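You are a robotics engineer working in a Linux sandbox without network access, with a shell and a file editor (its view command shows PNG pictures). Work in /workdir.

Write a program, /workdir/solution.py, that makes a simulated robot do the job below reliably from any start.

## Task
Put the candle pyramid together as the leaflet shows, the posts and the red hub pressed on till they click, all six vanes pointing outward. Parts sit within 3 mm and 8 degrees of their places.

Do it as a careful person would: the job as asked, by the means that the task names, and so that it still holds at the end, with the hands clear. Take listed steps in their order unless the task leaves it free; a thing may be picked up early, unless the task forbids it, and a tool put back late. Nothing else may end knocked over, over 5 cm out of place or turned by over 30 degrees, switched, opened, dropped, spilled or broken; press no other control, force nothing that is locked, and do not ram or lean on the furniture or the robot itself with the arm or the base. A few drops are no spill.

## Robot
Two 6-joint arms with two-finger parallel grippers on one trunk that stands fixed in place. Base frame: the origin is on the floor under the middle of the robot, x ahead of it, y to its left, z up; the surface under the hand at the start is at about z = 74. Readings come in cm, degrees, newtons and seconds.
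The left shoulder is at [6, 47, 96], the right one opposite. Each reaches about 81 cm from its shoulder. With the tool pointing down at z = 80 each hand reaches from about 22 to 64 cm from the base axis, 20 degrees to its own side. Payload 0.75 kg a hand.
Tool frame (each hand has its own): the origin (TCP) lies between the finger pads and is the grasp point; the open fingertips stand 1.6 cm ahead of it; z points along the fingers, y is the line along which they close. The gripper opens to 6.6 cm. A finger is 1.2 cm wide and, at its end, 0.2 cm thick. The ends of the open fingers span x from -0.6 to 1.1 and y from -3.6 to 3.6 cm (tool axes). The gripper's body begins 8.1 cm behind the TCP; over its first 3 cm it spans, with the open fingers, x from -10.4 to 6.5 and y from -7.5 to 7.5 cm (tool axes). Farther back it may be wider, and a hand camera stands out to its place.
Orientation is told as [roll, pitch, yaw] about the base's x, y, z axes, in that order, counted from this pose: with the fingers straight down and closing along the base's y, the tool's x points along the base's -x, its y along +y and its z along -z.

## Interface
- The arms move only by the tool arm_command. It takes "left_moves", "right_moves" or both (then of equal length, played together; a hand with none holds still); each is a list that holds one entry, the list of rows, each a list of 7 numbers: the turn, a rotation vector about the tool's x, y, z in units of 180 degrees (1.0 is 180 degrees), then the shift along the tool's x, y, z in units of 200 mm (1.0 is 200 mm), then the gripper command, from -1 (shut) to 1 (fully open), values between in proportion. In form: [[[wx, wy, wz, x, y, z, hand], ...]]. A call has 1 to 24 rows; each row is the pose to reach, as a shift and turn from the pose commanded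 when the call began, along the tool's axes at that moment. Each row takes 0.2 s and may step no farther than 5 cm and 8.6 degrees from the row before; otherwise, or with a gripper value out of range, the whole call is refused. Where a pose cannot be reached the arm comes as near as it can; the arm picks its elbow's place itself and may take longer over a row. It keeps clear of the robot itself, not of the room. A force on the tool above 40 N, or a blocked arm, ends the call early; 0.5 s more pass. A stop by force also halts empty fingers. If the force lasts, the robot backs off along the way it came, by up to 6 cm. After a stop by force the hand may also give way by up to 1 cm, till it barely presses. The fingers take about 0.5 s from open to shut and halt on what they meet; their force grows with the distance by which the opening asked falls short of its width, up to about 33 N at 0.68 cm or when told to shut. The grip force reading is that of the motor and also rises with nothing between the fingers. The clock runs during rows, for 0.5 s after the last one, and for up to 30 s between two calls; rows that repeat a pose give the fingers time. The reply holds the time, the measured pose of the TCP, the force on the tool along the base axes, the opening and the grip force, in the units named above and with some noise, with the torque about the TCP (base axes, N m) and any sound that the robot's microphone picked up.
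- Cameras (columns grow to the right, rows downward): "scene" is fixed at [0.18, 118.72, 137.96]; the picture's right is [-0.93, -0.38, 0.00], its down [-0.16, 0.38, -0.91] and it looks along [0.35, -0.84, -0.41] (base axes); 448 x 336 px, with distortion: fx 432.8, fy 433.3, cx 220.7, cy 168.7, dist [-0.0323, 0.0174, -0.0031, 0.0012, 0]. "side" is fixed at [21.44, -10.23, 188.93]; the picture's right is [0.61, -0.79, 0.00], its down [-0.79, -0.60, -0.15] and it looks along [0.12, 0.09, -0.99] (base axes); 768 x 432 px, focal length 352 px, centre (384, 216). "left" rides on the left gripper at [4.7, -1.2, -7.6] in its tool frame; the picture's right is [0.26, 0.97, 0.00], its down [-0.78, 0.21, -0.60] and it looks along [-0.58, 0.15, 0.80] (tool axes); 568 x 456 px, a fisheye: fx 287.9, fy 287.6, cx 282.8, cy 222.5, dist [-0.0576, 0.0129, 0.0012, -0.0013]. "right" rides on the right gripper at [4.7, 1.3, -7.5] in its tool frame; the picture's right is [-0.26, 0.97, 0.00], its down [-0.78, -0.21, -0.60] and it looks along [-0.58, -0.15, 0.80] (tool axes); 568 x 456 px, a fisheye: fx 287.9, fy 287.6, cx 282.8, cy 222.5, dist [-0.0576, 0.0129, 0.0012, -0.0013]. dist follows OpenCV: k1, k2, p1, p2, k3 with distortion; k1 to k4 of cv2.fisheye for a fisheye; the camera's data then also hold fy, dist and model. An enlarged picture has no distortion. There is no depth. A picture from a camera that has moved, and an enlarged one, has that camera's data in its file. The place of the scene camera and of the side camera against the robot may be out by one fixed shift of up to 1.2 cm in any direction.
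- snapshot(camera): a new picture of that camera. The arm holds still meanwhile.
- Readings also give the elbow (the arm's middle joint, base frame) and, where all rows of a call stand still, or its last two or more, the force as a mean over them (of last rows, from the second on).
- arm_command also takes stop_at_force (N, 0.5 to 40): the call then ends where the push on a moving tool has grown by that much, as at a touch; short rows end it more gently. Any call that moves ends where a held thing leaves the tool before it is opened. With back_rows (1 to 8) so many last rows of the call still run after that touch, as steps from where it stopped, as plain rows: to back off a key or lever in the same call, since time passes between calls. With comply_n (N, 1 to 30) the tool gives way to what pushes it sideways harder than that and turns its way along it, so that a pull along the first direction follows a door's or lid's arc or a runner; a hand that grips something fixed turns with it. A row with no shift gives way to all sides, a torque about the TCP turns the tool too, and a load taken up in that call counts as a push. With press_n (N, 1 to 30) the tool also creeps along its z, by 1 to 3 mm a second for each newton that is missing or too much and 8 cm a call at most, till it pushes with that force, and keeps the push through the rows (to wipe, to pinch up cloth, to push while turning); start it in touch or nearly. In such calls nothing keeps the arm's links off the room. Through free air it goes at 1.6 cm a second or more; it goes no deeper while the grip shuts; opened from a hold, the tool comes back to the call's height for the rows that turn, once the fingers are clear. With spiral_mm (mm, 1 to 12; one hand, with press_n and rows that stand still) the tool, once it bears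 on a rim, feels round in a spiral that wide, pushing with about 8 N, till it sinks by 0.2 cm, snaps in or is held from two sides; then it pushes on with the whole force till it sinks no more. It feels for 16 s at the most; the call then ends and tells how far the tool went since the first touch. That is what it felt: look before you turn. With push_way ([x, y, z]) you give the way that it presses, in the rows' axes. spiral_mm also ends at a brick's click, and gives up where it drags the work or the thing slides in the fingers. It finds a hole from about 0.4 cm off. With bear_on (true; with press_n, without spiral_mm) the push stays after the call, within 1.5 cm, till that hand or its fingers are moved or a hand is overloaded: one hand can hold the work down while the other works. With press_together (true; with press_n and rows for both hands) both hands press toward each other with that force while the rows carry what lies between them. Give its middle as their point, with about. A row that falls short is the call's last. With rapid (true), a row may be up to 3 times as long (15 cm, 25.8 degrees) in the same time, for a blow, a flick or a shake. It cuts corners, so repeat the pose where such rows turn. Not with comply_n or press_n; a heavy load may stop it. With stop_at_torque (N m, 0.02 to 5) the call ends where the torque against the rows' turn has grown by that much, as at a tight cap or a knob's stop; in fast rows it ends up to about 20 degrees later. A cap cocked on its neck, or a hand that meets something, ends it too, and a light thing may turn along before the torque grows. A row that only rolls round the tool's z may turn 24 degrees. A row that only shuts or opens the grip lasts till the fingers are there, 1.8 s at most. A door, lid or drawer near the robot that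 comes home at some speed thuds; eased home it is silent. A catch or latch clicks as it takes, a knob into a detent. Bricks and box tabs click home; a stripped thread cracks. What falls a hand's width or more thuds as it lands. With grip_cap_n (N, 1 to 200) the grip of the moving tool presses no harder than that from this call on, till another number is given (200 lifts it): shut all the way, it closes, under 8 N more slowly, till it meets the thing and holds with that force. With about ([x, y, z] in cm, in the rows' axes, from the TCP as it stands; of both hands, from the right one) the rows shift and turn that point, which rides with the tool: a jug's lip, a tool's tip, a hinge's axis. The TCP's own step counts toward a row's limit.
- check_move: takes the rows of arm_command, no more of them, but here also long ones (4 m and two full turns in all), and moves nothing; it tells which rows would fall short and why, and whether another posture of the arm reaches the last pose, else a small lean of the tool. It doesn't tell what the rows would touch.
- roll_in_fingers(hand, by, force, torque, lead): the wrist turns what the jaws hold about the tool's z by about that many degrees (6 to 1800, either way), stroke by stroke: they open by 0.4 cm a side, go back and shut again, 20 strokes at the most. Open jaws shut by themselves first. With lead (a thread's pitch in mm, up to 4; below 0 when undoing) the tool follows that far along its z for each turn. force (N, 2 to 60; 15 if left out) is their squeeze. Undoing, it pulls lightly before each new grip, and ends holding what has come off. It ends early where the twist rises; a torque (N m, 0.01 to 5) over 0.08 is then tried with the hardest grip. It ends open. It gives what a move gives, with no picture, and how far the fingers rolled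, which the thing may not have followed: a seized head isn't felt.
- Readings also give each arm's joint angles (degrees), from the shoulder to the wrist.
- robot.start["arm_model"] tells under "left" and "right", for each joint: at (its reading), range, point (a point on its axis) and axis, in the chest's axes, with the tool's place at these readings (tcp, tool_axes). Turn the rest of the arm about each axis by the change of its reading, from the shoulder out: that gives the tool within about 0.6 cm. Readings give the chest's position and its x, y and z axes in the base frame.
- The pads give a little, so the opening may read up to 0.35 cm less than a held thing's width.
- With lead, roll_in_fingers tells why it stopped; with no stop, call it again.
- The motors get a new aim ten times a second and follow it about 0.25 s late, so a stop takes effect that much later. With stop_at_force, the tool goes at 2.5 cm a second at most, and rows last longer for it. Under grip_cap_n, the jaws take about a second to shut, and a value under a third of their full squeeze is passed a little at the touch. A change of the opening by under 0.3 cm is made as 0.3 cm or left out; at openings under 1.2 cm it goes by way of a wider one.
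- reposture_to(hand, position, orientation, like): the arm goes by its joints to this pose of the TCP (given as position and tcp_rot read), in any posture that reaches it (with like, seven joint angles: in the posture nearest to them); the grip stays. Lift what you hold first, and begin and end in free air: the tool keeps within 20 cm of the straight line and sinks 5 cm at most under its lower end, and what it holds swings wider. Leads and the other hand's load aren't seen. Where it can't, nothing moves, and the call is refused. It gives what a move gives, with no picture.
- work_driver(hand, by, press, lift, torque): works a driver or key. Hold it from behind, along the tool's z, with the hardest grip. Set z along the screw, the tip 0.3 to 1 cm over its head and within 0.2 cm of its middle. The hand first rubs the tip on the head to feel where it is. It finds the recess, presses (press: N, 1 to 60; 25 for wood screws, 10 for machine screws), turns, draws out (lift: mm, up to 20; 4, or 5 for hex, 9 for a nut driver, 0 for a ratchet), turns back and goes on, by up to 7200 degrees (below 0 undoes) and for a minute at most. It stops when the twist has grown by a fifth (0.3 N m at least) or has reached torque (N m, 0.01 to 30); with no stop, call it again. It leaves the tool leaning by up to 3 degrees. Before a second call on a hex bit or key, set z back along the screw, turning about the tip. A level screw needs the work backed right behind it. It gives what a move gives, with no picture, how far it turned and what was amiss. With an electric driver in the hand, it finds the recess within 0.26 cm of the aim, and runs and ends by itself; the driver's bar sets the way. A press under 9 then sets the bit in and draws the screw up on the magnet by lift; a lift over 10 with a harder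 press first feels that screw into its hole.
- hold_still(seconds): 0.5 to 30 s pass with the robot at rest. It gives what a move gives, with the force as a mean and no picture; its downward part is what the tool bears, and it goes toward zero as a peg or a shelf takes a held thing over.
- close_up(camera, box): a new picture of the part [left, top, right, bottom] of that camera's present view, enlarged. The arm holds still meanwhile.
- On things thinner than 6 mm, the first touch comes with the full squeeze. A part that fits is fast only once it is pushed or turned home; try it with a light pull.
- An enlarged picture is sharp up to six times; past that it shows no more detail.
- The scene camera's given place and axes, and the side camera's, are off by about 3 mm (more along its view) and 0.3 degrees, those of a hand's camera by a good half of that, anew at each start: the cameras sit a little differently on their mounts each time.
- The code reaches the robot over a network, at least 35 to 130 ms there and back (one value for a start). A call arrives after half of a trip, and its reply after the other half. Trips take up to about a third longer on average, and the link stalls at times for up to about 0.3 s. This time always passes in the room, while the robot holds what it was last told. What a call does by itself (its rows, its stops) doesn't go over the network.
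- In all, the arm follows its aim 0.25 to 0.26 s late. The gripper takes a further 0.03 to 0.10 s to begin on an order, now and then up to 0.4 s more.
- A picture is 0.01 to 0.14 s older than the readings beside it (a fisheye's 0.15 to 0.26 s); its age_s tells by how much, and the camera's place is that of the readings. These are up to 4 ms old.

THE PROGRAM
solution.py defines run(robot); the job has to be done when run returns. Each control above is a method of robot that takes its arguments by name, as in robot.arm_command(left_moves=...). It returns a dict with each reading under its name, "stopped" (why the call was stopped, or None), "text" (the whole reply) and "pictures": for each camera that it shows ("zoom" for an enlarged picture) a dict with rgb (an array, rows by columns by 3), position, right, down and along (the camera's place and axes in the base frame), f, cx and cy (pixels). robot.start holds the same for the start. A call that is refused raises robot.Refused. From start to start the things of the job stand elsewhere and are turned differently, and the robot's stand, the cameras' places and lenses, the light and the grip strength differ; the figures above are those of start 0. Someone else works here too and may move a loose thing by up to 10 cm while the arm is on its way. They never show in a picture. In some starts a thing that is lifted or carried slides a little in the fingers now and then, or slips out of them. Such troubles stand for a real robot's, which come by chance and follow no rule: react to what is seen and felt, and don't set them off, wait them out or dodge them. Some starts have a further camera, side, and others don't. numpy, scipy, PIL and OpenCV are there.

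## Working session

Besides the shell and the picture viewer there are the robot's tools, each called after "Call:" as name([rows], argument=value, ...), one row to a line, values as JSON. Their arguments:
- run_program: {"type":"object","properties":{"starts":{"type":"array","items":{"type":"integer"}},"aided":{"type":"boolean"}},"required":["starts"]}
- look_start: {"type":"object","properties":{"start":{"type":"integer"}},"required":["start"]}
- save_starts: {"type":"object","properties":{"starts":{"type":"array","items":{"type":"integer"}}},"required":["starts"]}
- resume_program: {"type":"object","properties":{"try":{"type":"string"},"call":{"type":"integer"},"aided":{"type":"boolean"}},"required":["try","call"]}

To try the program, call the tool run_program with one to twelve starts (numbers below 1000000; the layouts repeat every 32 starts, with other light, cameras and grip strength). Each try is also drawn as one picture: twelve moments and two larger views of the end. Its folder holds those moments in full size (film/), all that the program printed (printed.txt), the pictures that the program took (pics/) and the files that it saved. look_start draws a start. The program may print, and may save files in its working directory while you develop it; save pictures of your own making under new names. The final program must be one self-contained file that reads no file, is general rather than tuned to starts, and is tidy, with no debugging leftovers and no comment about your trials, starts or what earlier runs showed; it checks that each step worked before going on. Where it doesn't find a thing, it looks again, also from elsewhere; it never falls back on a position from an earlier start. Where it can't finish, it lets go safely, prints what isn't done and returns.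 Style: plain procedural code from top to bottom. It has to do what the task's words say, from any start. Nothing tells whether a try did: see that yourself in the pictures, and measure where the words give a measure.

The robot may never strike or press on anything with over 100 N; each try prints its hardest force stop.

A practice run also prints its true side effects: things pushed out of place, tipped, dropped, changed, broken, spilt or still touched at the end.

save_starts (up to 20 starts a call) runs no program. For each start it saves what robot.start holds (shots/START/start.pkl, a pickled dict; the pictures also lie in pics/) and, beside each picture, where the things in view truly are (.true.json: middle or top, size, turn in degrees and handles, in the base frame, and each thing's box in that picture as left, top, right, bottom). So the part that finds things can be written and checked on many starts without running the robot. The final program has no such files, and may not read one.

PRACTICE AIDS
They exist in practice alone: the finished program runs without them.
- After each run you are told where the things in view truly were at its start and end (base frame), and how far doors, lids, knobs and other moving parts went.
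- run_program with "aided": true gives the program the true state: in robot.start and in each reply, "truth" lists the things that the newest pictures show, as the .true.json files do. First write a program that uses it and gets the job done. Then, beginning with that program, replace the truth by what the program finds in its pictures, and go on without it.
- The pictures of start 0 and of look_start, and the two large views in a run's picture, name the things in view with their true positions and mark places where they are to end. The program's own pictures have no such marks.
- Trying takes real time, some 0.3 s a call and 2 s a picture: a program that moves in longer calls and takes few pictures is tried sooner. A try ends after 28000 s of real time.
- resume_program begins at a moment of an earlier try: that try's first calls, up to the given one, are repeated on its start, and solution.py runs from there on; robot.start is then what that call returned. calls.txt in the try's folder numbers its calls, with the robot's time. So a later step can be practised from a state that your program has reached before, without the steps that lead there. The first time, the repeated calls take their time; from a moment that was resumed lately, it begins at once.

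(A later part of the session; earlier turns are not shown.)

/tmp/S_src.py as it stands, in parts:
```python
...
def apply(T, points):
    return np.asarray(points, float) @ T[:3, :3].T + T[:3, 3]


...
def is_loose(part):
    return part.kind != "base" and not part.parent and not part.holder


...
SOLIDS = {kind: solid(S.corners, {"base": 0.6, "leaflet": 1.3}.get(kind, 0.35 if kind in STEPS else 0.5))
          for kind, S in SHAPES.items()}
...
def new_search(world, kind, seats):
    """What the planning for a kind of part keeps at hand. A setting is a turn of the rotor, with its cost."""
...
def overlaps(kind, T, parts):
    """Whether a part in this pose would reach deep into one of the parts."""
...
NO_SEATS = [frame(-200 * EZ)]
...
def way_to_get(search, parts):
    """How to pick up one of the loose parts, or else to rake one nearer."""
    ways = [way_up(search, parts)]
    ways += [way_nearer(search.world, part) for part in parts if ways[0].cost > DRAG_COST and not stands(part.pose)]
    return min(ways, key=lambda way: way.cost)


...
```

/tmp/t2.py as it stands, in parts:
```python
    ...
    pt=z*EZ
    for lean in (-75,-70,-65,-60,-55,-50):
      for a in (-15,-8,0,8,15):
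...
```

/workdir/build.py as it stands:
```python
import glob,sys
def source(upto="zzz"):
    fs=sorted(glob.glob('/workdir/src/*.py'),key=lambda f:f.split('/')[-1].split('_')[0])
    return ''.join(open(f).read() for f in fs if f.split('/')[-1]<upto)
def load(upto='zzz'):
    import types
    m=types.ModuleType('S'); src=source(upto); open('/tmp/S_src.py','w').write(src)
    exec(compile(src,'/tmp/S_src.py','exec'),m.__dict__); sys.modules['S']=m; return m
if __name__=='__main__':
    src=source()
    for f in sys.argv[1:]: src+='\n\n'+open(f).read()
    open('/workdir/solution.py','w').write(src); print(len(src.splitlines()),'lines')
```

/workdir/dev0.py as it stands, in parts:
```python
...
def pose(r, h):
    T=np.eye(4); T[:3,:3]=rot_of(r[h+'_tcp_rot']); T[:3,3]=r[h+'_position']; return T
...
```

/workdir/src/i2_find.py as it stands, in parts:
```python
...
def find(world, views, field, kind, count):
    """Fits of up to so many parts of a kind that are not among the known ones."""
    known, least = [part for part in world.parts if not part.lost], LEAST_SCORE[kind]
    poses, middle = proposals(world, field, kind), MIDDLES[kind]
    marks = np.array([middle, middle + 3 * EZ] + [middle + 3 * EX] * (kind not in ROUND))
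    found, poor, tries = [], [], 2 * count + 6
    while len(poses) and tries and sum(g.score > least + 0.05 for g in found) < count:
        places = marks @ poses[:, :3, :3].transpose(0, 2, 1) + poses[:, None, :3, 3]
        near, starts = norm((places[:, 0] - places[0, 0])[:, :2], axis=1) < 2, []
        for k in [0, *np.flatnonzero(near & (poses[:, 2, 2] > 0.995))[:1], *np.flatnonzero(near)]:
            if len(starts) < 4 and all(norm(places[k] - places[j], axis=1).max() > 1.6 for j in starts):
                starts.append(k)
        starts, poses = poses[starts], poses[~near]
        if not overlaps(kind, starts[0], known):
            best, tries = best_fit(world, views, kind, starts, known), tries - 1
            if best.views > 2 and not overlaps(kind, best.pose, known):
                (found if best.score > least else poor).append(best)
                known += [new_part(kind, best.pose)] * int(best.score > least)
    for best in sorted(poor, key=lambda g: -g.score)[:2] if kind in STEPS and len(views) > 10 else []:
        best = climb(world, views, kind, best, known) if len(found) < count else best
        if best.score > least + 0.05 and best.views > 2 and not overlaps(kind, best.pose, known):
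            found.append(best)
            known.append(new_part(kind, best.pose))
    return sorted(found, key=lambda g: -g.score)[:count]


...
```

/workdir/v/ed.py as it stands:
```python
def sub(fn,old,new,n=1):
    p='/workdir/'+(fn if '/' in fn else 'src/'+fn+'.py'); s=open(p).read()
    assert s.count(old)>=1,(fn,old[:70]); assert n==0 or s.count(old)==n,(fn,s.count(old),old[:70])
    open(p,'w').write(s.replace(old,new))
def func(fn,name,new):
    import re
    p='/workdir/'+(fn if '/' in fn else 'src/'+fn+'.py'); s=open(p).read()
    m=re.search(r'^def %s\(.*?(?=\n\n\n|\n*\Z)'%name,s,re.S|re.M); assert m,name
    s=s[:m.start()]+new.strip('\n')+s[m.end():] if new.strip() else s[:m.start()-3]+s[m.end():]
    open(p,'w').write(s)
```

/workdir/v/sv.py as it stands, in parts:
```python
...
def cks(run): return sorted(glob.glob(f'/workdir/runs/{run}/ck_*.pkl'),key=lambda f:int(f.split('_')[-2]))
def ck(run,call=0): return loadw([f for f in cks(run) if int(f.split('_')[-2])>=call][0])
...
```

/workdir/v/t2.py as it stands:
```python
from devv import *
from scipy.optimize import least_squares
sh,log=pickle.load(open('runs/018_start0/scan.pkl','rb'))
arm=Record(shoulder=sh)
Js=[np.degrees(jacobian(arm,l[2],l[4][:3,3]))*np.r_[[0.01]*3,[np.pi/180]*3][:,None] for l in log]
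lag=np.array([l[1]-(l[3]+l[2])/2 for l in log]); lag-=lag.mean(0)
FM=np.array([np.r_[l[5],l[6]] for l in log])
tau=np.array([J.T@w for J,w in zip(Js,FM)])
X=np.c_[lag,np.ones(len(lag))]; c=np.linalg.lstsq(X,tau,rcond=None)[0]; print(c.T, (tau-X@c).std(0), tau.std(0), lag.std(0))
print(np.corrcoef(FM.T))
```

```bash
cd /workdir && cat > /tmp/e.py <<'E'
from ed import *
sub('i2_find','''        if best.score > least + 0.05 and best.views > 2 and not overlaps(kind, best.pose, known):
            found.append(best)''','''        above = apply(best.pose, SOLIDS[kind].corners)[:, 2].min() > world.table - 0.6
        if above and best.score > least + 0.05 and best.views > 2 and not overlaps(kind, best.pose, known):
            found.append(best)''')
E
./py /tmp/e.py && python3 build.py v/dev.py && sed -i 's/for lean in (-75,-70,-65,-60,-55,-50)/for lean in (50,55,60,65,70,75)/' /tmp/t2.py && time ./py /tmp/t2.py
```

```text
2839 lines
1187
040_start28 [ 76.02 -27.69  74.65] [0.75 0.6  0.27] 73.94 73.89 0
042_start92 [ 76.06 -27.7   74.54] [0.75 0.6  0.26] 73.94 73.81 0
053_start124 [ 76.02 -27.89  74.63] [0.76 0.6  0.26] 73.96 73.91 0
054_start1020 [ 76.04 -27.69  74.47] [0.75 0.6  0.28] 73.90 73.74 0
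054_start1052 [ 75.99 -27.73  74.6 ] [0.76 0.6  0.27] 73.98 73.85 0
054_start1084 [ 76.04 -27.8   74.61] [0.76 0.6  0.26] 73.99 73.88 0
054_start1116 [ 76.23 -27.81  74.49] [0.76 0.6  0.23] 73.89 73.73 0
055_start1020 [ 76.01 -27.66  74.45] [0.75 0.6  0.28] 73.87 73.72 0
055_start1052 [ 76.07 -27.74  74.59] [0.76 0.6  0.27] 74.01 73.88 0
055_start1084 [ 76.11 -27.82  74.54] [0.76 0.6  0.25] 73.94 73.77 0
056_start156 [ 76.03 -27.73  74.49] [0.75 0.6  0.27] 73.90 73.72 0
real	0m2.242s
user	0m2.206s
sys	0m0.028s
```

```bash
cd /workdir && cat src/h2_ways.py && sed -n 70,140p src/h_plan.py && cat src/g_room.py
```

```text
# ------------------------------------------------- planning a part's way to its seat

HAND_OVER_COST, SET_DOWN_COST, DRAG_COST = 3.0, 14.0, 14.0
MEETING_SPOTS = np.array([(x, y, z) for x in (31, 38) for y in (-12, 0, 12) for z in (90, 98, 107)], float)
MEETINGS = np.array([frame(MEETING_SPOTS[k % len(MEETING_SPOTS)], R)
                     for k, R in enumerate(Rotation.random(6000, random_state=0).as_matrix())])
RAKES = np.array([frame(ORIGIN, tool_turn(tilt, heading, roll)) @ frame([x, 0, -0.2])
                  for roll, x in ((0, -1.6), (180, 1.3)) for tilt in range(15, 56, 5) for heading in range(-30, 31, 10)])
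NO_WAY, BY_THE_TABLE = Record(cost=np.inf), Record(cost=SET_DOWN_COST, by=0)


def new_search(world, kind, seats):
    """What the planning for a kind of part keeps at hand. A setting is a turn of the rotor, with its cost."""
    carrier, middle = carrier_of(world, kind), first_of(world, "base").pose[:3, 3]
    moving = [p for p in world.parts if p.holder or p.kind == kind and is_loose(p) and norm(p.pose[:3, 3] - middle) < 12]
    spots = np.array([seat @ turned_by for seat in seats for turned_by in spins(kind)])
    search = Record(world=world, kind=kind, spots=spots, settings=[], known={}, least={})
    can_turn = kind == "tree" or kind == "vane" and bool(riders(world, carrier))
    for by in [0] + [30, -30, 60, -60, 90, -90, 120, -120, 150, -150, 180] * can_turn:
        turn_in_mind(carrier, by)
        cost = (1.5 + abs(by) / 60 + world.spoiled.get("swing", 0)) * (by != 0)
        search.settings.append(Record(by=by, cost=cost, room=room_of(world, moving), goals=pose_of(carrier) @ spots))
        turn_in_mind(carrier, -by)
    goals, costs = (np.array([getattr(s, name) for s in search.settings]) for name in ("goals", "cost"))
    for arm in world.arms.values():
        least = {g: (easiest_postures(arm.shoulder, goals @ g.shut)[1].min(1) + costs).min()
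                 for g in GRASPS[kind] if g.final and g.plain is g}
        search.least[arm] = np.array([least.get(g.plain, np.inf) for g in GRASPS[kind]])
    return search


def way_in(search, arm, hold, limit):
    """How an arm can put the part into a seat as it holds it, and by how much the rotor has to be turned for that."""
    best, key = NO_WAY, (arm.side, "place")
    for setting in search.settings if hold.final else []:
        effort = setting.cost + search.world.spoiled.get(key, 0)
        stance = best_stance(setting.room, arm, setting.goals @ hold.shut, open_span(hold.width, 1), HOVER[search.kind],
                             min(best.cost, limit) - effort, search.kind in CLICKING, hold.width)
        if effort + stance.cost < best.cost:
            best = Record(cost=effort + stance.cost, act="place", key=key, by=setting.by, stance=stance,
                          seat=search.spots[stance.index])
    return best


@lru_cache(100000)
def hands_apart(first, second, turned_by):
    """Whether two hands on one part keep clear of each other as one comes and the other goes."""
    second = turned_grasp(second, spin(turned_by * EZ))
    for staying, moving in ((first, second), (second, first)):
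        cloud = apply(staying.shut, hand_solid(round(staying.width, 1)).cloud).astype(np.float32)
        hand = hand_solid(round(open_span(moving.width), 1))
        if any(gap(hand, backed(moving.shut, back), cloud) < 0.7 for back in (0, BACK / 2, BACK)):
            return False
    return True


def meeting(search, giver, hold, grasp, limit):
    """The postures of both arms for a hand-over."""
    taker, room = other_arm(search.world, giver), search.settings[0].room
    poses = MEETINGS @ frame(-MIDDLES[search.kind])
    (giving, first), (taking, second) = (easiest_postures(a.shoulder, poses @ g.shut)
                                         for a, g in ((giver, hold), (taker, grasp)))
    costs = 0.5 * (first + second) + (MEETINGS[:, 2, 3] - 90) / 40
    for k in np.argsort(costs)[:40]:
        if costs[k] >= limit:
            break
        sides = ((giver, giving[k], hold, taker, taking[k]), (taker, taking[k], grasp, giver, giving[k]))
        if all(stance_cost(room, arm, q, FULL_OPENING, 0) == 0
               and arm_gap(Record(cloud=arm_cloud(other, beside, 0), table=0), arm, q, g.width) > 0.3
               for arm, q, g, other, beside in sides):
            if body_gap(room, SOLIDS[search.kind], poses[k]) > 2:
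                return Record(cost=costs[k], giving=giving[k], taking=taking[k])
    return NO_WAY


def way_on(search, arm, hold, passes, limit=np.inf):
    """The cheapest way from a hold to a seat, with up to so many hand-overs."""
    best, searched = search.known.get((arm, hold, passes), (NO_WAY, -np.inf))
    if best.cost < searched or limit <= searched:
        return best
    best, other = way_on(search, arm, hold, 0, limit) if passes else way_in(search, arm, hold, limit), other_arm(search.world, arm)
    if passes:
        grasps, turns = GRASPS[search.kind], range(0, 360, max(45, SPINS[search.kind]))
        least = np.minimum(search.least[other], HAND_OVER_COST + search.least[arm].min() if passes > 1 else np.inf)
        facing = np.array([g.shut[:3, 2] for g in grasps]) @ np.transpose([hold.shut[:3, 2] @ turn(a * EZ) for a in turns])
        costs = [g.cost + search.world.spoiled.get((other.side, g), 0) if g.plain is g else np.inf for g in grasps]
        efforts = HAND_OVER_COST + np.array(costs)[:, None] + 0.4 * facing
        bounds = efforts + least[:, None]
        for k, t in zip(*np.unravel_index(np.argsort(bounds, None), bounds.shape)):
            allowed = min(best.cost - 0.5, limit, 18)
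            if bounds[k, t] >= allowed:
                break
            if hands_apart(hold, grasps[k], turns[t]):
                rest = way_on(search, other, grasps[k], passes - 1, allowed - efforts[k, t])
                if efforts[k, t] + rest.cost < allowed:
                    grasp = turned_grasp(grasps[k], spin(turns[t] * EZ))
                    place = meeting(search, arm, hold, grasp, allowed - efforts[k, t] - rest.cost)
                    if place.cost < np.inf:
                        best = Record(cost=efforts[k, t] + rest.cost + place.cost, act="pass", key=(other.side, grasps[k]),
                                      by=rest.by, grasp=grasp, meeting=place)
    search.known[arm, hold, passes] = best, limit
    return best


def turned_grasp(grasp, turned_by):
    return Record(**{**vars(grasp), "pose": turned_by @ grasp.pose, "shut": turned_by @ grasp.shut})


def is_racked(part):
    return part.kind == "vane" and stands(part.pose)


def pick_options(search, part):
    """The grasps on a loose part, each with the least that its whole way can cost.

    Where room is short, a grasp may be taken with a narrower opening or a little higher.
    A part that is stuck in its seat has to be drawn out as it was put in; a vane may jam in its rack if it is taken askew
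    or by its blade."""
    world, options = search.world, []
    grasps = [g for g in GRASPS[part.kind] if g.plain is g or not (part.kind in ROUND and stands(part.pose))]
    stuck = norm(search.settings[0].goals[:, :3, 3] - part.pose[:3, 3], axis=1).min() < STEPS[part.kind].depth
    room = room_of(world, [part])
    room.table = min(room.table, np.inf if hangs(part) else corners_of(part)[:, 2].min()) - 0.05
    poses = part.pose @ spins(part.kind) @ np.array([g.pose for g in grasps])[:, None]
    for arm in world.arms.values():
        passed = HAND_OVER_COST + min(search.least[other_arm(world, arm)].min(), HAND_OVER_COST + search.least[arm].min())
        passed = min(passed, SET_DOWN_COST)
        strains = easiest_postures(arm.shoulder, poses)[1].min(1)
        onward = dict(zip(GRASPS[part.kind], np.minimum(search.least[arm], passed)))
        for grasp, tools, strain, least in zip(grasps, poses, strains, map(onward.get, grasps)):
            low = tools[:, 2, 3].min() < room.table + 4
            jams = is_racked(part) and (grasp.plain is not grasp or abs(grasp.pose[0, 3]) > 2.5)
            variants = [(0, 0), (0.9, 0)] + [(0, 0.3), (0.9, 0.3), (0.5, 0.6)] * int(low)
            for narrower, higher in variants if grasp.final or not stuck else []:
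                effort = grasp.cost + world.spoiled.get((part, arm.side, grasp), 0) + 1.5 * narrower + 3 * higher + 9 * jams
                options.append(Record(bound=effort + strain + least, effort=effort, least=least, part=part, room=room, arm=arm,
                                      grasp=grasp, width=grasp.width - narrower, tools=tools, higher=higher))
    return options


def way_up(search, parts):
    """The cheapest way for one of the loose parts; it begins with picking it up.

    From a tight spot, a part may have to be set down in the open to be taken in another way."""
    best = NO_WAY
    for o in sorted((option for part in parts for option in pick_options(search, part)), key=lambda option: option.bound):
        allowed = best.cost - 0.3 - o.effort
        if o.bound - o.effort >= allowed:
            break
        stance = best_stance(o.room, o.arm, frame(o.higher * EZ) @ o.tools, open_span(o.width), 3, allowed - o.least)
        if stance.cost + o.least < allowed:
            rest = way_on(search, o.arm, o.grasp.plain, 2, min(allowed - stance.cost, SET_DOWN_COST))
            rest = rest if rest.cost < SET_DOWN_COST else BY_THE_TABLE
            if stance.cost + rest.cost < allowed:
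                grasp = turned_grasp(o.grasp, spins(search.kind)[stance.index])
                grasp.width = o.width
                best = Record(cost=o.effort + stance.cost + rest.cost, act="pick", key=(o.part, o.arm.side, o.grasp), by=rest.by,
                              part=o.part, arm=o.arm, grasp=grasp, stance=stance)
    return best


def way_nearer(world, part):
    """How the shut fingers, laid over a lying part, can rake it toward a shoulder or into the open.

    At the limit of reach that is surer than a poor grasp; elsewhere it is the last resort."""
    body, room, best = SOLIDS[part.kind], room_of(world, [part]), NO_WAY
    spot, cloud = apply(part.pose, EZ if part.kind == "vane" else MIDDLES[part.kind]), apply(part.pose, body.cloud)
    spot[2] = cloud[norm((cloud - spot)[:, :2], axis=1) < 0.6, 2].max()
    near, least_gap = cKDTree(room.cloud), min(gap(body, part.pose, room.cloud) - 0.2, 0.1)
    for arm, heading, length in product(free_arms(world, spot), range(0, 360, 15), (3, 5, 7)):
        shift = polar(-length, heading)
        reach, left = (norm((point - arm.shoulder)[:2]) for point in (spot, spot + shift))
        gain = max(reach, 58) - max(left, 58) + np.diff(np.minimum(near.query([spot, spot + shift])[0], 7))[0] / 2
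        effort = (DRAG_COST if reach > 68 else 3 * DRAG_COST) - gain / 2 + world.spoiled.get((part, heading), 0)
        if gain > 0.5 and effort < best.cost and spot[0] + shift[0] > world.mat[0][0] + 5 and all(
                gap(body, shifted(part.pose, share * shift), room.cloud) > least_gap for share in (0.5, 1)):
            stance = best_stance(room, arm, frame(spot, turn(heading * EZ)) @ RAKES, 0, 3, 3 * (best.cost - effort))
            path = effort + stance.cost / 3 < best.cost and straight_path(arm, stance.q, shifted(stance.pose, shift))
            if path and all(arm_gap(room, arm, q, 0) > 0.3 for q in path):
                best = Record(cost=effort + stance.cost / 3, act="drag", key=(part, heading), by=0, part=part, arm=arm,
                              stance=stance, shift=shift)
    return best
    "vane": vane_pinches(),
    "candle": upright_pinches([(5.3, 1.35, 0, 0), (5.5, 1.35, 0.7, 1.1), (2.2, 1.35, 1.2, 1.1)], LEANS, SKEWS),
}
BLADE_SPOT = np.array([3.8, 0, 1.18])
HANDLES = {"turntable": upright_pinches([(13.5, 0.5, 0, 0), (10, 0.5, 0.2, 0)], LEANS[:9]),
           "hub": askew(pinches(BLADE_SPOT, EY, -EZ, range(-60, 76, 15), 2.9, 0, 0.2), BLADE_SPOT, (-20, 20)),
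           "base": upright_pinches([(1.05, 2.1, 0, 1.2)], LEANS[:7])}
SPINS = {"base": 15, "turntable": 15, "tree": 15, "post": 15, "crown": 120, "hub": 15, "vane": 360, "candle": 10}
HOVER = {"turntable": 2.4, "tree": 2.0, "post": 2.4, "crown": 6.3, "hub": 2.2, "vane": 2.2, "candle": 2.5}
CLICKING = ("post", "hub")
BACK = 5.0


def spins(kind):
    return np.array([spin(a * EZ) for a in range(0, 360, SPINS[kind])])


def open_span(width, room=2.0):
    return min(max(width + room, 0), FULL_OPENING)


def backed(T, distance):
    return shifted(T, -distance * T[:3, 2])


def stance_cost(room, arm, q, span, rise):
    """What it costs in nearness to things and to full stretch to come in along the fingers to q, and to rise from there."""
    T, cost = links(arm.shoulder, q)[2], 0.0
    for pose, wanted in ((T, 0.7), (backed(T, BACK / 2), 1.2), (backed(T, BACK), 1.8), (shifted(T, rise * EZ), 1.2)):
        near = nearest_posture(arm, pose, q)
        if near is None or abs(near - q).max() > 45 or abs(near[4]) < 8 or near[2] < 18:
            return np.inf
        least = arm_gap(room, arm, near, span)
        if least < 0.03:
            return np.inf
        cost += 1.5 * max(1 - least / wanted, 0) ** 2 + (max(33 - near[2], 0) / 6) ** 2
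    return cost


def push_cost(arm, poses):
    """What it costs that a push with a leaning tool twists the soft wrist."""
    lean, out = HAND_LENGTH * poses[:, :2, 2], unit(poses[:, :2, 3] - arm.shoulder[:2])
    return 0.07 * abs((lean * out).sum(1)) + 0.25 * abs((lean * out[:, ::-1] * [1, -1]).sum(1))


def best_stance(room, arm, poses, span, rise, limit=np.inf, pushing=False, shut_to=None):
    """The cheapest of the tool poses, with its posture and cost. The fingers may also have to fit there when shut to a width."""
    q, strain = easiest_postures(arm.shoulder, poses)
    strain = strain + pushing * push_cost(arm, poses)
    best = Record(cost=np.inf)
    for k in np.argsort(strain):
        if strain[k] + 0.05 >= min(best.cost, limit):
            break
        cost = strain[k] + stance_cost(room, arm, q[k], span, rise)
        if cost < best.cost and (shut_to is None or arm_gap(room, arm, q[k], shut_to) > -0.1):
            best = Record(cost=cost, pose=poses[k], q=q[k], index=k)
    return best


for kind, grasps in GRASPS.items():
    grasps[:] = [g for g in grasps if all(
        gap(hand_solid(round(open_span(g.width, 1.2), 1)), backed(g.pose, back), SOLIDS[kind].cloud) > 0.1
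        for back in (0, 1.5, 3))]


# --------------------------------------------------------- keeping clear of things

FAR = 2.5


def box_corners(xs, ys, zs):
    return np.array([(x, y, z) for x in xs for y in ys for z in zs], float)


def cloud_of(bodies, spacing):
    """Points on the faces of convex bodies."""
    points = []
    for corners in bodies:
        for a, b, c in corners[ConvexHull(corners).simplices]:
            count = int(1.5 * max(norm(b - a), norm(c - b), norm(a - c)) / spacing) + 1
            u, v = np.mgrid[:count + 1, :count + 1].reshape(2, -1) / count
            points.append((a + u[:, None] * (b - a) + v[:, None] * (c - a))[u + v < 1.001])
    points = np.vstack(points)
    return points[np.unique((points / spacing).round(), axis=0, return_index=True)[1]].astype(np.float32)


def solid(bodies, spacing):
    corners = np.vstack(bodies)
    return Record(planes=np.array([piece(c) for c in bodies], np.float32), corners=corners, low=corners.min(0),
                  high=corners.max(0), bodies=bodies, cloud=cloud_of(bodies, spacing))


def finger_corners(span):
    cuts = ((1.6, -0.5, 0.85, 0, 0.2), (-4.3, -2.7, 2.8, 0.3, 3.1), (-7, -2.7, 2.8, 0.3, 3.1))
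    finger = np.vstack([box_corners((x0, x1), (span / 2 + y0, span / 2 + y1), [z]) for z, x0, x1, y0, y1 in cuts])
    return [finger, finger * [1, -1, 1]]


@lru_cache(None)
def hand_solid(span):
    """The fingers as they are, and the rest of the hand with some room around it."""
    camera_box = np.vstack([box_corners([x], (-3, 3), zs) for x, zs in ((-11.2, (-9.1, -13.2)), (-6, (-10.8, -14.2)),
                                                                        (-3, (-10.8, -13.5)))])
    return solid(finger_corners(span) + [box_corners((-2.7, 2.7), (-7.9, 7.9), (-6.7, -10.6)),
                                         box_corners((2, 6.9), (-3.1, 3.1), (-6.6, -10.3)), camera_box,
                                         box_corners((-4.3, 3.6), (-3.4, 3.4), (-8.5, -24))], 1.0)


SOLIDS = {kind: solid(S.corners, {"base": 0.6, "leaflet": 1.3}.get(kind, 0.35 if kind in STEPS else 0.5))
          for kind, S in SHAPES.items()}
SWEEP = np.array([polar(r, a, z) for r in np.arange(5, 11.7, 1.1) for a in range(0, 360, 6) for z in (2.58 - r / 10, 2.58 + r / 10)])
STAND = cloud_of([box_corners((14, 18), (-58, 58), (74, 84))], 1.2)


def gap(body, T, cloud):
    """The distance from a solid at the pose T to the nearest point of the cloud, up to FAR."""
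    local = (cloud - T[:3, 3].astype(np.float32)) @ T[:3, :3].astype(np.float32)
    local = local[((local > body.low - FAR) & (local < body.high + FAR)).all(1)]
    if not len(local):
        return FAR
    planes = body.planes.transpose(1, 0, 2)
    return min(FAR, (planes[..., :3] @ local.T + planes[..., 3:]).max(0).min())


def pose_of(part):
    if part.holder:
        return part.holder.pose @ part.grip
    return pose_of(part.parent) @ part.seat if part.parent else part.pose


def arm_cloud(arm, q, span):
    elbow, wrist, T, _ = links(arm.shoulder, q)
    middles = np.vstack([np.linspace(arm.shoulder, elbow, 9), np.linspace(elbow, wrist, 9)])
    return np.vstack([apply(T, hand_solid(round(span, 1)).cloud)] + [middles + 4 * way for way in (*np.eye(3), *-np.eye(3))])


def room_of(world, without=(), more=()):
    """What a hand has to keep clear of."""
    clouds = [apply(pose_of(part), SOLIDS[part.kind].cloud) for part in world.parts if part not in without]
    return Record(cloud=np.vstack([STAND, world.fixtures, *clouds, *more]).astype(np.float32), table=world.table)


def room_for(world, arm):
    other = other_arm(world, arm)
    return room_of(world, [arm.load], [arm_cloud(other, other.q, other.opening)])


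def sweep_of_vanes(world):
    """Where the seated vanes may be if the rotor has turned unseen."""
    hub = first_of(world, "hub")
    return [Record(cloud=apply(pose_of(hub), SWEEP).astype(np.float32), table=0)] if hub and riders(world, hub) else []


def other_arm(world, arm):
    return world.arms["left" if arm.side == "right" else "right"]


def free_arms(world, spot):
    return sorted((arm for arm in world.arms.values() if not arm.load), key=lambda arm: norm(arm.shoulder - spot))


def body_gap(room, body, T):
    return min(gap(body, T, room.cloud), (body.corners @ T[2, :3]).min() + T[2, 3] - room.table)


def arm_gap(room, arm, q, span, load=None):
    """How far the forearm, the hand and what it holds stay from everything else."""
    elbow, wrist, T, _ = links(arm.shoulder, q)
    least = body_gap(room, hand_solid(round(span, 1)), T)
    if load and least > 0:
        least = min(least, body_gap(room, SOLIDS[load.kind], T @ load.grip))
    if least > 0:
        way, off = unit(elbow - wrist).astype(np.float32), room.cloud - wrist.astype(np.float32)
        along = off @ way
        near = np.einsum("ij,ij->i", off, off) - along ** 2 + (along - np.clip(along, 0, FOREARM)) ** 2
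        least = min(least, np.sqrt(max(near.min(), 0)) - 4.5)
    return least


def travel(arm, q0, q1):
    """About how far any point of the hand goes between two postures."""
    return norm((q1 - q0) * [1.0, 1.0, 0.8, 0.35, 0.38, 0.25])


def route(world, arm, ends, span, margin):
    """Postures that lead clear of everything from one end to the other, or None."""
    rooms = [room_for(world, arm)] + sweep_of_vanes(world) * (margin > 1)
    rooms += [Record(cloud=STAND, table=world.table + world.unknown)] * int(world.unknown > 0)
    end_gaps = np.array([[arm_gap(room, arm, q, span, arm.load) for q in ends] for room in rooms])

    def free(q):
        wanted = (end_gaps - 0.15 + [margin ** 2 / 20 * travel(arm, q, end) for end in ends]).min(1)
        return all(arm_gap(room, arm, q, span, arm.load) >= min(least, margin) for room, least in zip(rooms, wanted))

    def passable(q0, q1):
        shares = np.linspace(0, 1, int(travel(arm, q0, q1) / 1.5) + 3)[1:-1]
        return all(free(q0 + share * (q1 - q0)) for share in world.chance.permutation(shares))

    nodes, lengths = list(ends), {}
    for batch in range(4):
        for end in ends:
            T = links(arm.shoulder, end)[2]
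            for up, back in ((4, 0), (9, 0), (16, 3), (24, 6), (0, 5), (3, 10), (10, 12)):
                shift = up * EZ - back * T[:3, 2] + world.chance.normal(0, 2 * batch, 3)
                q = nearest_posture(arm, shifted(T, shift) @ spin(world.chance.normal(0, 8 * batch, 3)), end)
                if q is not None and free(q):
                    nodes.append(q)
        while True:
            table = [[lengths.get((min(i, k), max(i, k)), travel(arm, a, b) + 6) for k, b in enumerate(nodes)]
                     for i, a in enumerate(nodes)]
            total, before = dijkstra(table, indices=0, return_predecessors=True)
            if not np.isfinite(total[1]):
                break
            chain = [1]
            while chain[0]:
                chain.insert(0, before[chain[0]])
            legs = [leg for leg in map(tuple, np.sort([chain[:-1], chain[1:]], 0).T) if leg not in lengths]
            for i, k in legs:
                lengths[i, k] = table[i][k] if passable(nodes[i], nodes[k]) else np.inf
                if np.isinf(lengths[i, k]):
                    break
            else:
                return [nodes[k] for k in chain[1:]]
    return None


def way_out(world, arm, q, span):
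    """Short steps from a posture to one with room, each the roomiest and highest of many."""
    room, path = room_for(world, arm), [q]
    while len(path) < 30 and arm_gap(room, arm, path[-1], span, arm.load) < 2.2:
        T = links(arm.shoulder, path[-1])[2]
        poses = [nudged(T, twist, T[:3, 3]) for twist in world.chance.normal(0, (2, 2, 2, 0.5, 0.5, 0.5), (40, 6))]
        steps = [(nearest_posture(arm, pose, path[-1]), pose[2, 3]) for pose in poses]
        steps = [(q, z) for q, z in steps if q is not None and travel(arm, q, path[-1]) < 3] + [(path[-1], T[2, 3])]
        path.append(max(steps, key=lambda step: arm_gap(room, arm, step[0], span, arm.load) + 0.3 * step[1])[0])
    return path


def narrow_route(world, arm, goal, span):
    """A route that winds out of a tight spot or into one, or None."""
    leaving, coming = (way_out(world, arm, q, span) for q in (arm.q, goal))
    middle = route(world, arm, [leaving[-1], coming[-1]], span, 1.3)
    return middle and leaving[1:] + middle + coming[-2::-1]
```

```bash
cd /workdir && cat src/p_job.py src/k_do.py
```

```text
# ------------------------------------------------------------------ the job

PATIENCE = 32
NO_SEATS = [frame(-200 * EZ)]


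def seats_to_fill(world, kind):
    """The free seats; of the posts' seats the farthest, since a post is in the way of those behind it."""
    seats, base = free_seats(world, kind), first_of(world, "base")
    return [max(seats, key=lambda seat: (base.pose @ seat)[0, 3])] if kind == "post" else seats


def next_way(world, kind):
    """The part to go on with, and what to do with it."""
    search, held = new_search(world, kind, seats_to_fill(world, kind)), [part for part in world.parts if part.holder]
    if held:
        return Record(**vars(way_on(search, held[0].holder, hold_of(held[0]), 2)), part=held[0])
    return way_to_get(search, [part for part in world.parts if part.kind == kind and is_loose(part)])


def way_to_get(search, parts):
    """How to pick up one of the loose parts, or else to rake one nearer."""
    ways = [way_up(search, parts)]
    ways += [way_nearer(search.world, part) for part in parts if ways[0].cost > DRAG_COST and not stands(part.pose)]
    return min(ways, key=lambda way: way.cost)


def carry_out(world, way):
    """Takes the first step of a way. A step once tried counts as dearer from then on."""
    done = {"drag": drag, "pick": pick, "pass": hand_over, "place": place}[way.act](world, way.part, way)
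    world.spoiled[way.key] = world.spoiled.get(way.key, 0) + (0.4 if done else 1)
    way.part.failures += not done


def work_on(world, kind):
    """Takes the next step toward one more part of the kind in its place."""
    way = next_way(world, kind)
    if np.isinf(way.cost):
        if not any(arm.load and set_down(world, arm) for arm in world.arms.values()):
            for part in world.parts:
                part.lost |= part.kind == kind and is_loose(part)
    elif way.by:
        swung = swing(world, carrier_of(world, kind), way.by)
        world.spoiled["swing"] = world.spoiled.get("swing", 0) + (0.3 if swung else 2)
    else:
        carry_out(world, way)


def cup_strain(world, base_pose):
    """How hard it is for the hands to get at the three cups from the side."""
    tools = np.array([frame(polar(8.8, 0, 5.5), tool_turn(tilt, heading))
                      for tilt in (65, 75, 85) for heading in range(120, 241, 15)])
    return sum(min(easiest_postures(arm.shoulder, base_pose @ spin(a * EZ) @ tools)[1].min(initial=10)
                   for arm in world.arms.values()) for a in (60, 180, 300))


def turn_base(world):
    """Turns the bare base so that no cup lies behind the pyramid, where no hand would get at it."""
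    base = first_of(world, "base")
    for _ in range(4):
        costs = {by: cup_strain(world, base.pose @ spin(by * EZ)) + abs(by) / 40 for by in range(-60, 61, 5)}
        by = min(costs, key=costs.get)
        if costs[by] < costs[0] - 1.5:
            swing(world, base, by)
        if base.lost:
            look_for_lost(world)


def lies_behind(world, part):
    """Whether the pyramid will stand between a part and both shoulders."""
    middle = first_of(world, "base").pose[:2, 3]
    off = apply(pose_of(part), MIDDLES[part.kind])[:2] - middle
    return norm(off) < 25 and all(off @ unit(middle - arm.shoulder[:2]) > 3 for arm in world.arms.values())


def move_into_open(world, part):
    """Rakes a part nearer if need be, picks it up and lays it on a free spot."""
    for _ in range(6):
        way = way_to_get(new_search(world, part.kind, NO_SEATS), [part]) if part in world.parts else NO_WAY
        if np.isinf(way.cost):
            return
        carry_out(world, way)
        if part.holder and still_held(world, way.arm):
            if set_down(world, way.arm):
                look_for_lost(world)
            return
        if part.lost:
            look_for_lost(world)


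def clear_far_side(world):
    """While the base is bare, takes the parts of the late steps from behind it."""
    for part in [part for part in world.parts if part.kind in ("hub", "vane", "candle") and lies_behind(world, part)]:
        if not any(arm.load for arm in world.arms.values()):
            move_into_open(world, part)


def next_step(world):
    """Does what is next. Returns how much of the patience that takes if it leads nowhere, or 0 if all is done."""
    holding = [arm for arm in world.arms.values() if arm.load and still_held(world, arm)]
    due = [kind for kind in STEPS if free_seats(world, kind)]
    if any(part.lost and not (holding and is_loose(part)) for part in world.parts):
        look_for_lost(world)
    elif holding and holding[0].load.failures < 5 and is_seated(carrier_of(world, holding[0].load.kind)):
        work_on(world, holding[0].load.kind)
    elif holding:
        holding[0].load.failures = 0
        set_down(world, holding[0])
    elif missing_clicks(world) > 0 and any(p.kind in CLICKING and p.parent and p.pressed < 2 for p in world.parts):
        press_again(world)
    elif not due:
        return 0 if inspect(world) else 1
    elif any(part.kind == due[0] and not part.parent for part in world.parts):
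        work_on(world, due[0])
    else:
        look_for_lost(world)
        return 8
    return 1


def assemble(world):
    """Works through the leaflet till all is in place, or till many steps in a row have led nowhere."""
    most, patience, effort = 0, PATIENCE, 1
    while patience > 0 and effort:
        effort = next_step(world)
        seated = len(riders(world, first_of(world, "base")))
        patience -= effort
        if seated > most:
            most, patience, world.spoiled = seated, PATIENCE, {}


def finish(world):
    """Lays down what is still held, takes the hands away and tells what is not done."""
    for arm in world.arms.values():
        if arm.load and not any(set_down(world, arm) for _ in range(3)):
            print("The", arm.side, "hand found no room to lay down the", arm.load.kind)
    for arm in 2 * list(world.arms.values()):
        park(world, arm)
    undone = [f"{len(free_seats(world, kind))} x {kind}" for kind in STEPS if free_seats(world, kind)]
    undone += [f"{missing_clicks(world)} x click"] * (missing_clicks(world) > 0)
    print("Not done: " + ", ".join(undone) if undone else "The pyramid is put together.")


def run(robot):
    world = new_world(robot)
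    if survey(world):
        turn_base(world)
        clear_far_side(world)
        assemble(world)
    else:
        print("The base was not found.")
    finish(world)


# ------------------------------------------------------ gripping and handing over

EMPTY, BEARING_FORCE = 0.04, 16
# Light round parts are carried in a light grip, so that the pads do not shoot one away if it slips.
CARRYING_GRIP = {"tree": 10, "post": 10, "candle": 10}


def settle(arm, point, tolerance=0.15):
    """Steers the TCP to a point, or till the fingers bear on something. Returns how far off it stays."""
    for _ in range(3):
        if norm(point - arm.pose[:3, 3]) > tolerance and arm.force[2] < BEARING_FORCE:
            if steer(arm, [arm.pose[:3, 3]], point - arm.pose[:3, 3], weights=(1, 1, 1)):
                return np.inf
    return norm(point - arm.pose[:3, 3])


def reach_for(world, arm, part, grasp, q):
    """Brings the open fingers round a part, by sight.

    Returns None, or its pose as this hand sees it: without and with a round part's turn about its axis."""
    T, start, views = links(arm.shoulder, q)[2], pose_of(part), []
    make_way(world, arm, q)
    if not go(world, arm, nearest_posture(arm, backed(T, BACK), q), open_span(grasp.width)):
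        return None
    slack = (4, 4, 4, 0.6, 0.6, 0.6) if part.holder else (4, 4, 6, 1, 1, 0.3)
    for back, search, widest in ((1.8, 2.5, 60 * (part.kind in SYMMETRY)), (0, 0, 0)):
        views.append(look_at(arm, part))
        found = refit(world, views, part, slack, search, widest)
        if not found.sure or is_loose(part) and overlaps(part.kind, found.pose, [p for p in world.parts if p is not part]):
            part.lost = not part.holder
            return None
        believe(world, part, found.pose)
        goal = (found.pose @ inv(start) if riders(world, part) else motion_of(part.kind, start, found.pose)) @ T
        if norm(goal[:3, 3] - T[:3, 3]) > 2 or norm(turn_of(inv(T) @ goal)) > 20:
            return None
        if glide(arm, backed(goal, back), 0.8 + back / 3) or not back and settle(arm, goal[:3, 3]) > 0.7:
            glide(arm, backed(arm.pose, BACK / 2), 1.0, free=False)
            return None
    return motion_of(part.kind, start, found.pose) @ start, found.pose


def shut_on(arm, part, grasp, seen):
    """Shuts the fingers. Returns where that leaves the part in them, or None if they hold nothing of its width."""
    set_fingers(arm, 0, 5, CARRYING_GRIP.get(part.kind, FULL_GRIP))
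    if not max(0.6 * grasp.plain.width - 0.75, EMPTY) <= arm.opening < grasp.plain.width + 0.5:
        return None
    plain, grip = inv(grasp.shut) @ grasp.pose @ inv(arm.pose) @ np.array(seen)
    return shifted(grip, -(plain @ grasp.shut)[1, 3] * EY)


def take_hold(arm, part, grasp, grip):
    part.holder, part.grip, part.grasp, arm.load = arm, grip, grasp, part


def let_go(arm, wider=1.4):
    """Opens the fingers a little and draws them back."""
    set_fingers(arm, open_span(max(arm.opening, 0.3), wider), 4)
    for back in (BACK, BACK / 2):
        if glide(arm, backed(arm.pose, back), 1.0) != "out of reach":
            break


def still_held(world, arm):
    """Checks by the opening and by sight that the hand has its part, and how. A vane's blade is too thin to be felt."""
    part, thin = arm.load, arm.load.grasp.plain.width < 1
    score = see_hold(world, arm, [look_at(arm, part)])
    if arm.opening < (EMPTY if thin else 0.3) and not (part.kind == "vane" and score > (0.25 if thin else 0.45)):
        part.pose, part.holder, part.lost, arm.load = pose_of(part), None, True, None
    return arm.load is part


def draw_out(arm, peg):
    """Pulls a peg out of its rack by force alone: lifted by position, a leaning hand also pushes sideways and jams it."""
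    start, T, risen = arm.q, arm.pose, 0.0
    for force in (3, 5, 5, 6, 7, 8, 10, 10):
        q = nearest_posture(arm, shifted(T, risen * EZ), start)
        if risen > 1.4 or arm.opening < 0.3 or q is None or push_down(arm, q, peg + risen * EZ, -force):
            break
        risen = max(arm.pose[2, 3] - T[2, 3], 0)
    push_down(arm, arm.q, peg, 0)
    return risen > 1.4 and arm.opening > 0.3


def pick(world, part, way):
    arm, grasp = way.arm, way.grasp
    seen = reach_for(world, arm, part, grasp, way.stance.q)
    if seen is None:
        return False
    grip = shut_on(arm, part, grasp, seen)
    if grip is None:
        part.lost = True
        let_go(arm)
        return False
    lifted = shifted(arm.pose, (11 if hangs(part) else 3.5) * EZ)
    if is_racked(part) and not grasp.final and not draw_out(arm, part.pose[:3, 3]):
        let_go(arm)
        return False
    take_hold(arm, part, grasp, grip)
    part.failures = 0
    glide(arm, lifted, 1.0, free=False)
    return True


def drag(world, part, way):
    """Presses the shut fingers lightly on a part and draws it along. Where it ends up has to be seen."""
    arm = way.arm
    if reach_for(world, arm, part, Record(width=-np.inf), way.stance.q) is not None:
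        pressed = shifted(arm.pose, -1.4 * EZ)
        if not glide(arm, pressed, 0.5, free=False) and not glide(arm, shifted(pressed, way.shift), 0.5, free=False):
            part.pose = shifted(part.pose, way.shift)
        part.lost = True
        glide(arm, shifted(arm.pose, 3.5 * EZ), 1.0, free=False)
    return False


def hand_over(world, part, way):
    giver, taker = part.holder, other_arm(world, part.holder)
    make_way(world, giver, way.meeting.giving)
    if not go(world, giver, way.meeting.giving):
        return False
    seen = reach_for(world, taker, part, way.grasp, way.meeting.taking)
    if seen is None:
        return False
    grip = shut_on(taker, part, way.grasp, seen)
    if grip is None:
        let_go(taker)
        return False
    giver.load = None
    take_hold(taker, part, way.grasp, grip)
    let_go(giver)
    return True


def hold_of(part):
    """The grasp as it is by the last measurement."""
    G = inv(part.grip)
    hold = Record(pose=G, shut=G, width=max(part.holder.opening, 0.2) + 0.2, final=part.grasp.final)
    hold.plain = hold
    return hold
```

```bash
cd /workdir && cat > /tmp/t3.py <<'E'
from sv import *
import collections
runs=[os.path.basename(d) for d in sorted(glob.glob('/workdir/runs/0[45]*_start*')) if int(d.split('start')[1])%32==28 and cks(os.path.basename(d))]
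for run in runs:
  c=cks(run)
  for call in (c[0], c[len(c)//4], c[-1]):
    W=ck(run,call); L=[p for p in W.parts if p.kind=='vane' and is_loose(p)]
    if not L: continue
    p=max(L,key=lambda p:p.pose[0,3]); arm=W.arms['right']
    if p.pose[0,3]<74: continue
    w=way_to_get(new_search(W,'vane',NO_SEATS),[p])
    s=''
    if np.isfinite(w.cost) and w.act=='pick':
        s=' pt %s z %s x %s w %.2f q %s'%(w.grasp.pose[:3,3].round(2),w.grasp.pose[:3,2].round(2),w.grasp.pose[:3,0].round(2),w.grasp.width,w.stance.q.round(0))
    print(run,call,p.pose[:3,3].round(2),p.pose[:3,0].round(2),p.pose[:3,2].round(2),'sh',arm.shoulder.round(1),'%.1f'%w.cost,getattr(w,'act',''),s)
E
time ./py /tmp/t3.py; grep -n "def easiest_postures" -B45 -A25 src/e_move.py src/a_geom.py | head -120
```

```text
src/a_geom.py-100-DOWN = np.diag([-1.0, 1.0, -1.0])
src/a_geom.py-101-WRIST_TO_TOOL = np.array([[0.0, 0.0, 1.0], [0.0, 1.0, 0.0], [-1.0, 0.0, 0.0]])
src/a_geom.py-102-UPPER_ARM, ELBOW_OFFSET, FOREARM, HAND_LENGTH = 30.0, 5.955, 30.0, 20.0
src/a_geom.py-103-JOINT_LOW = np.array([-175.0, -104.0, 2.0, -175.0, -105.0, -175.0])
src/a_geom.py-104-JOINT_HIGH = np.array([175.0, 70.0, 178.0, 175.0, 126.0, 175.0])
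src/a_geom.py-105-JOINT_MARGIN = np.array([6, 0.7, 6, 6, 6, 6])
src/a_geom.py-106-
src/a_geom.py-107-
src/a_geom.py-108-def tool_turn(tilt, heading, roll=0.0):
src/a_geom.py-109-    """Tool axes with the fingers leaning from straight down toward the heading."""
src/a_geom.py-110-    return turn(heading * EZ) @ turn(-tilt * EY) @ DOWN @ turn(roll * EZ)
src/a_geom.py-111-
src/a_geom.py-112-
src/a_geom.py-113-def links(shoulder, q):
src/a_geom.py-114-    """Elbow, wrist, tool pose and joint axes; q counts as on the right arm."""
src/a_geom.py-115-    R1 = turn(q[0] * EZ)
src/a_geom.py-116-    R2 = R1 @ turn(q[1] * EY)
src/a_geom.py-117-    R3 = R2 @ turn((q[2] - 90) * EY)
src/a_geom.py-118-    R4 = R3 @ turn(q[3] * EX)
src/a_geom.py-119-    R5 = R4 @ turn(q[4] * EY)
src/a_geom.py-120-    R6 = R5 @ turn(q[5] * EX) @ WRIST_TO_TOOL
src/a_geom.py-121-    elbow = shoulder + R2 @ [ELBOW_OFFSET, 0.0, UPPER_ARM]
src/a_geom.py-122-    wrist = elbow + FOREARM * R3[:, 0]
src/a_geom.py-123-    axes = np.array([EZ, R1[:, 1], R1[:, 1], R3[:, 0], R4[:, 1], R5[:, 0]])
src/a_geom.py-124-    return elbow, wrist, frame(wrist + HAND_LENGTH * R6[:, 2], R6), axes
src/a_geom.py-125-
src/a_geom.py-126-
src/a_geom.py-127-def postures(shoulder, T):
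src/a_geom.py-128-    """The joint angles, elbow up, that reach the poses T with either bend of the wrist; else nan."""
src/a_geom.py-129-    w = T[..., :3, 3] - HAND_LENGTH * T[..., :3, 2] - shoulder
src/a_geom.py-130-    upper, reach = np.hypot(UPPER_ARM, ELBOW_OFFSET), norm(w, axis=-1)
src/a_geom.py-131-    reach = np.where((reach > 12) & (reach < upper + FOREARM - 0.01), reach, np.nan)
src/a_geom.py-132-    swing, rise = np.arctan2(w[..., 1], w[..., 0]), np.arcsin(w[..., 2] / reach)
src/a_geom.py-133-    lift = np.pi / 2 - rise - np.arctan2(ELBOW_OFFSET, UPPER_ARM)
src/a_geom.py-134-    lift -= np.arccos((upper ** 2 + reach ** 2 - FOREARM ** 2) / (2 * upper * reach))
src/a_geom.py-135-    dip = np.arccos((FOREARM ** 2 + reach ** 2 - upper ** 2) / (2 * FOREARM * reach)) - rise
src/a_geom.py-136-    along = np.stack([np.cos(dip) * np.cos(swing), np.cos(dip) * np.sin(swing), -np.sin(dip)], -1)
src/a_geom.py-137-    across = np.stack([-np.sin(swing), np.cos(swing), 0 * swing], -1)
src/a_geom.py-138-    M = np.stack([along, across, np.cross(along, across)], -2) @ T[..., :3, :3] @ WRIST_TO_TOOL.T
src/a_geom.py-139-    q = np.degrees(np.stack([swing, lift, dip + np.pi / 2 - lift, np.arctan2(M[..., 1, 0], -M[..., 2, 0]),
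src/a_geom.py-140-                             np.arccos(np.clip(M[..., 0, 0], -1, 1)), np.arctan2(M[..., 0, 1], M[..., 0, 2])], -1))
src/a_geom.py-141-    both = np.stack([q, wrap(q * [1, 1, 1, 1, -1, 1] + [0, 0, 0, 180, 0, 180])], -2)
src/a_geom.py-142-    return np.where(np.all((both > JOINT_LOW) & (both < JOINT_HIGH), -1, keepdims=True), both, np.nan)
src/a_geom.py-143-
src/a_geom.py-144-
src/a_geom.py:145:def easiest_postures(shoulder, T):
src/a_geom.py-146-    """For each pose the posture that is farthest from stretch, limits and a straight wrist, and its strain."""
src/a_geom.py-147-    q = postures(shoulder, T)
src/a_geom.py-148-    rooms, bend = np.minimum(q - JOINT_LOW, JOINT_HIGH - q), abs(q[..., 4])
src/a_geom.py-149-    room = rooms.min(-1)
src/a_geom.py-150-    strain = (np.maximum(60 - q[..., 2], 0) / 22) ** 2 + (np.maximum(30 - bend, 0) / 13) ** 2
src/a_geom.py-151-    strain += (np.maximum(20 - room, 0) / 10) ** 2 + np.maximum(6 - room, 0) + (q[..., 3] / 120) ** 2 + (q[..., 5] / 220) ** 2
src/a_geom.py-152-    strain = np.where((q[..., 2] > 21) & (bend > 11) & (rooms > JOINT_MARGIN).all(-1), strain, np.inf)
src/a_geom.py-153-    return np.where(strain[..., :1] <= strain[..., 1:], q[..., 0, :], q[..., 1, :]), strain.min(-1)Traceback (most recent call last):
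  File "/tmp/t3.py", line 7, in <module>
    W=ck(run,call); L=[p for p in W.parts if p.kind=='vane' and is_loose(p)]
  File "/workdir/v/sv.py", line 29, in ck
    def ck(run,call=0): return loadw([f for f in cks(run) if int(f.split('_')[-2])>=call][0])
                                                             ^^^^^^^^^^^^^^^^^^^^^^^^^^^
TypeError: '>=' not supported between instances of 'int' and 'str'

real	0m1.768s
user	0m1.691s
sys	0m0.065s
```

```bash
cd /workdir && sed -i 's/for call in (c\[0\], c\[len(c)\/\/4\], c\[-1\]):/for f in (c[0], c[len(c)\/\/4], c[-1]):/; s/W=ck(run,call);/W=loadw(f); call=f.split("_")[-2];/' /tmp/t3.py && time ./py /tmp/t3.py
```

```text
Traceback (most recent call last):
  File "/tmp/t3.py", line 11, in <module>
    w=way_to_get(new_search(W,'vane',NO_SEATS),[p])
                 ~~~~~~~~~~^^^^^^^^^^^^^^^^^^^
  File "/tmp/S_src.py", line 1292, in new_search
    turn_in_mind(carrier, by)
    ~~~~~~~~~~~~^^^^^^^^^^^^^
  File "/tmp/S_src.py", line 1563, in turn_in_mind
    part.seat = part.seat @ spin(by * EZ)
                ^^^^^^^^^
AttributeError: 'Record' object has no attribute 'seat'

real	0m1.855s
user	0m1.795s
sys	0m0.047s
```

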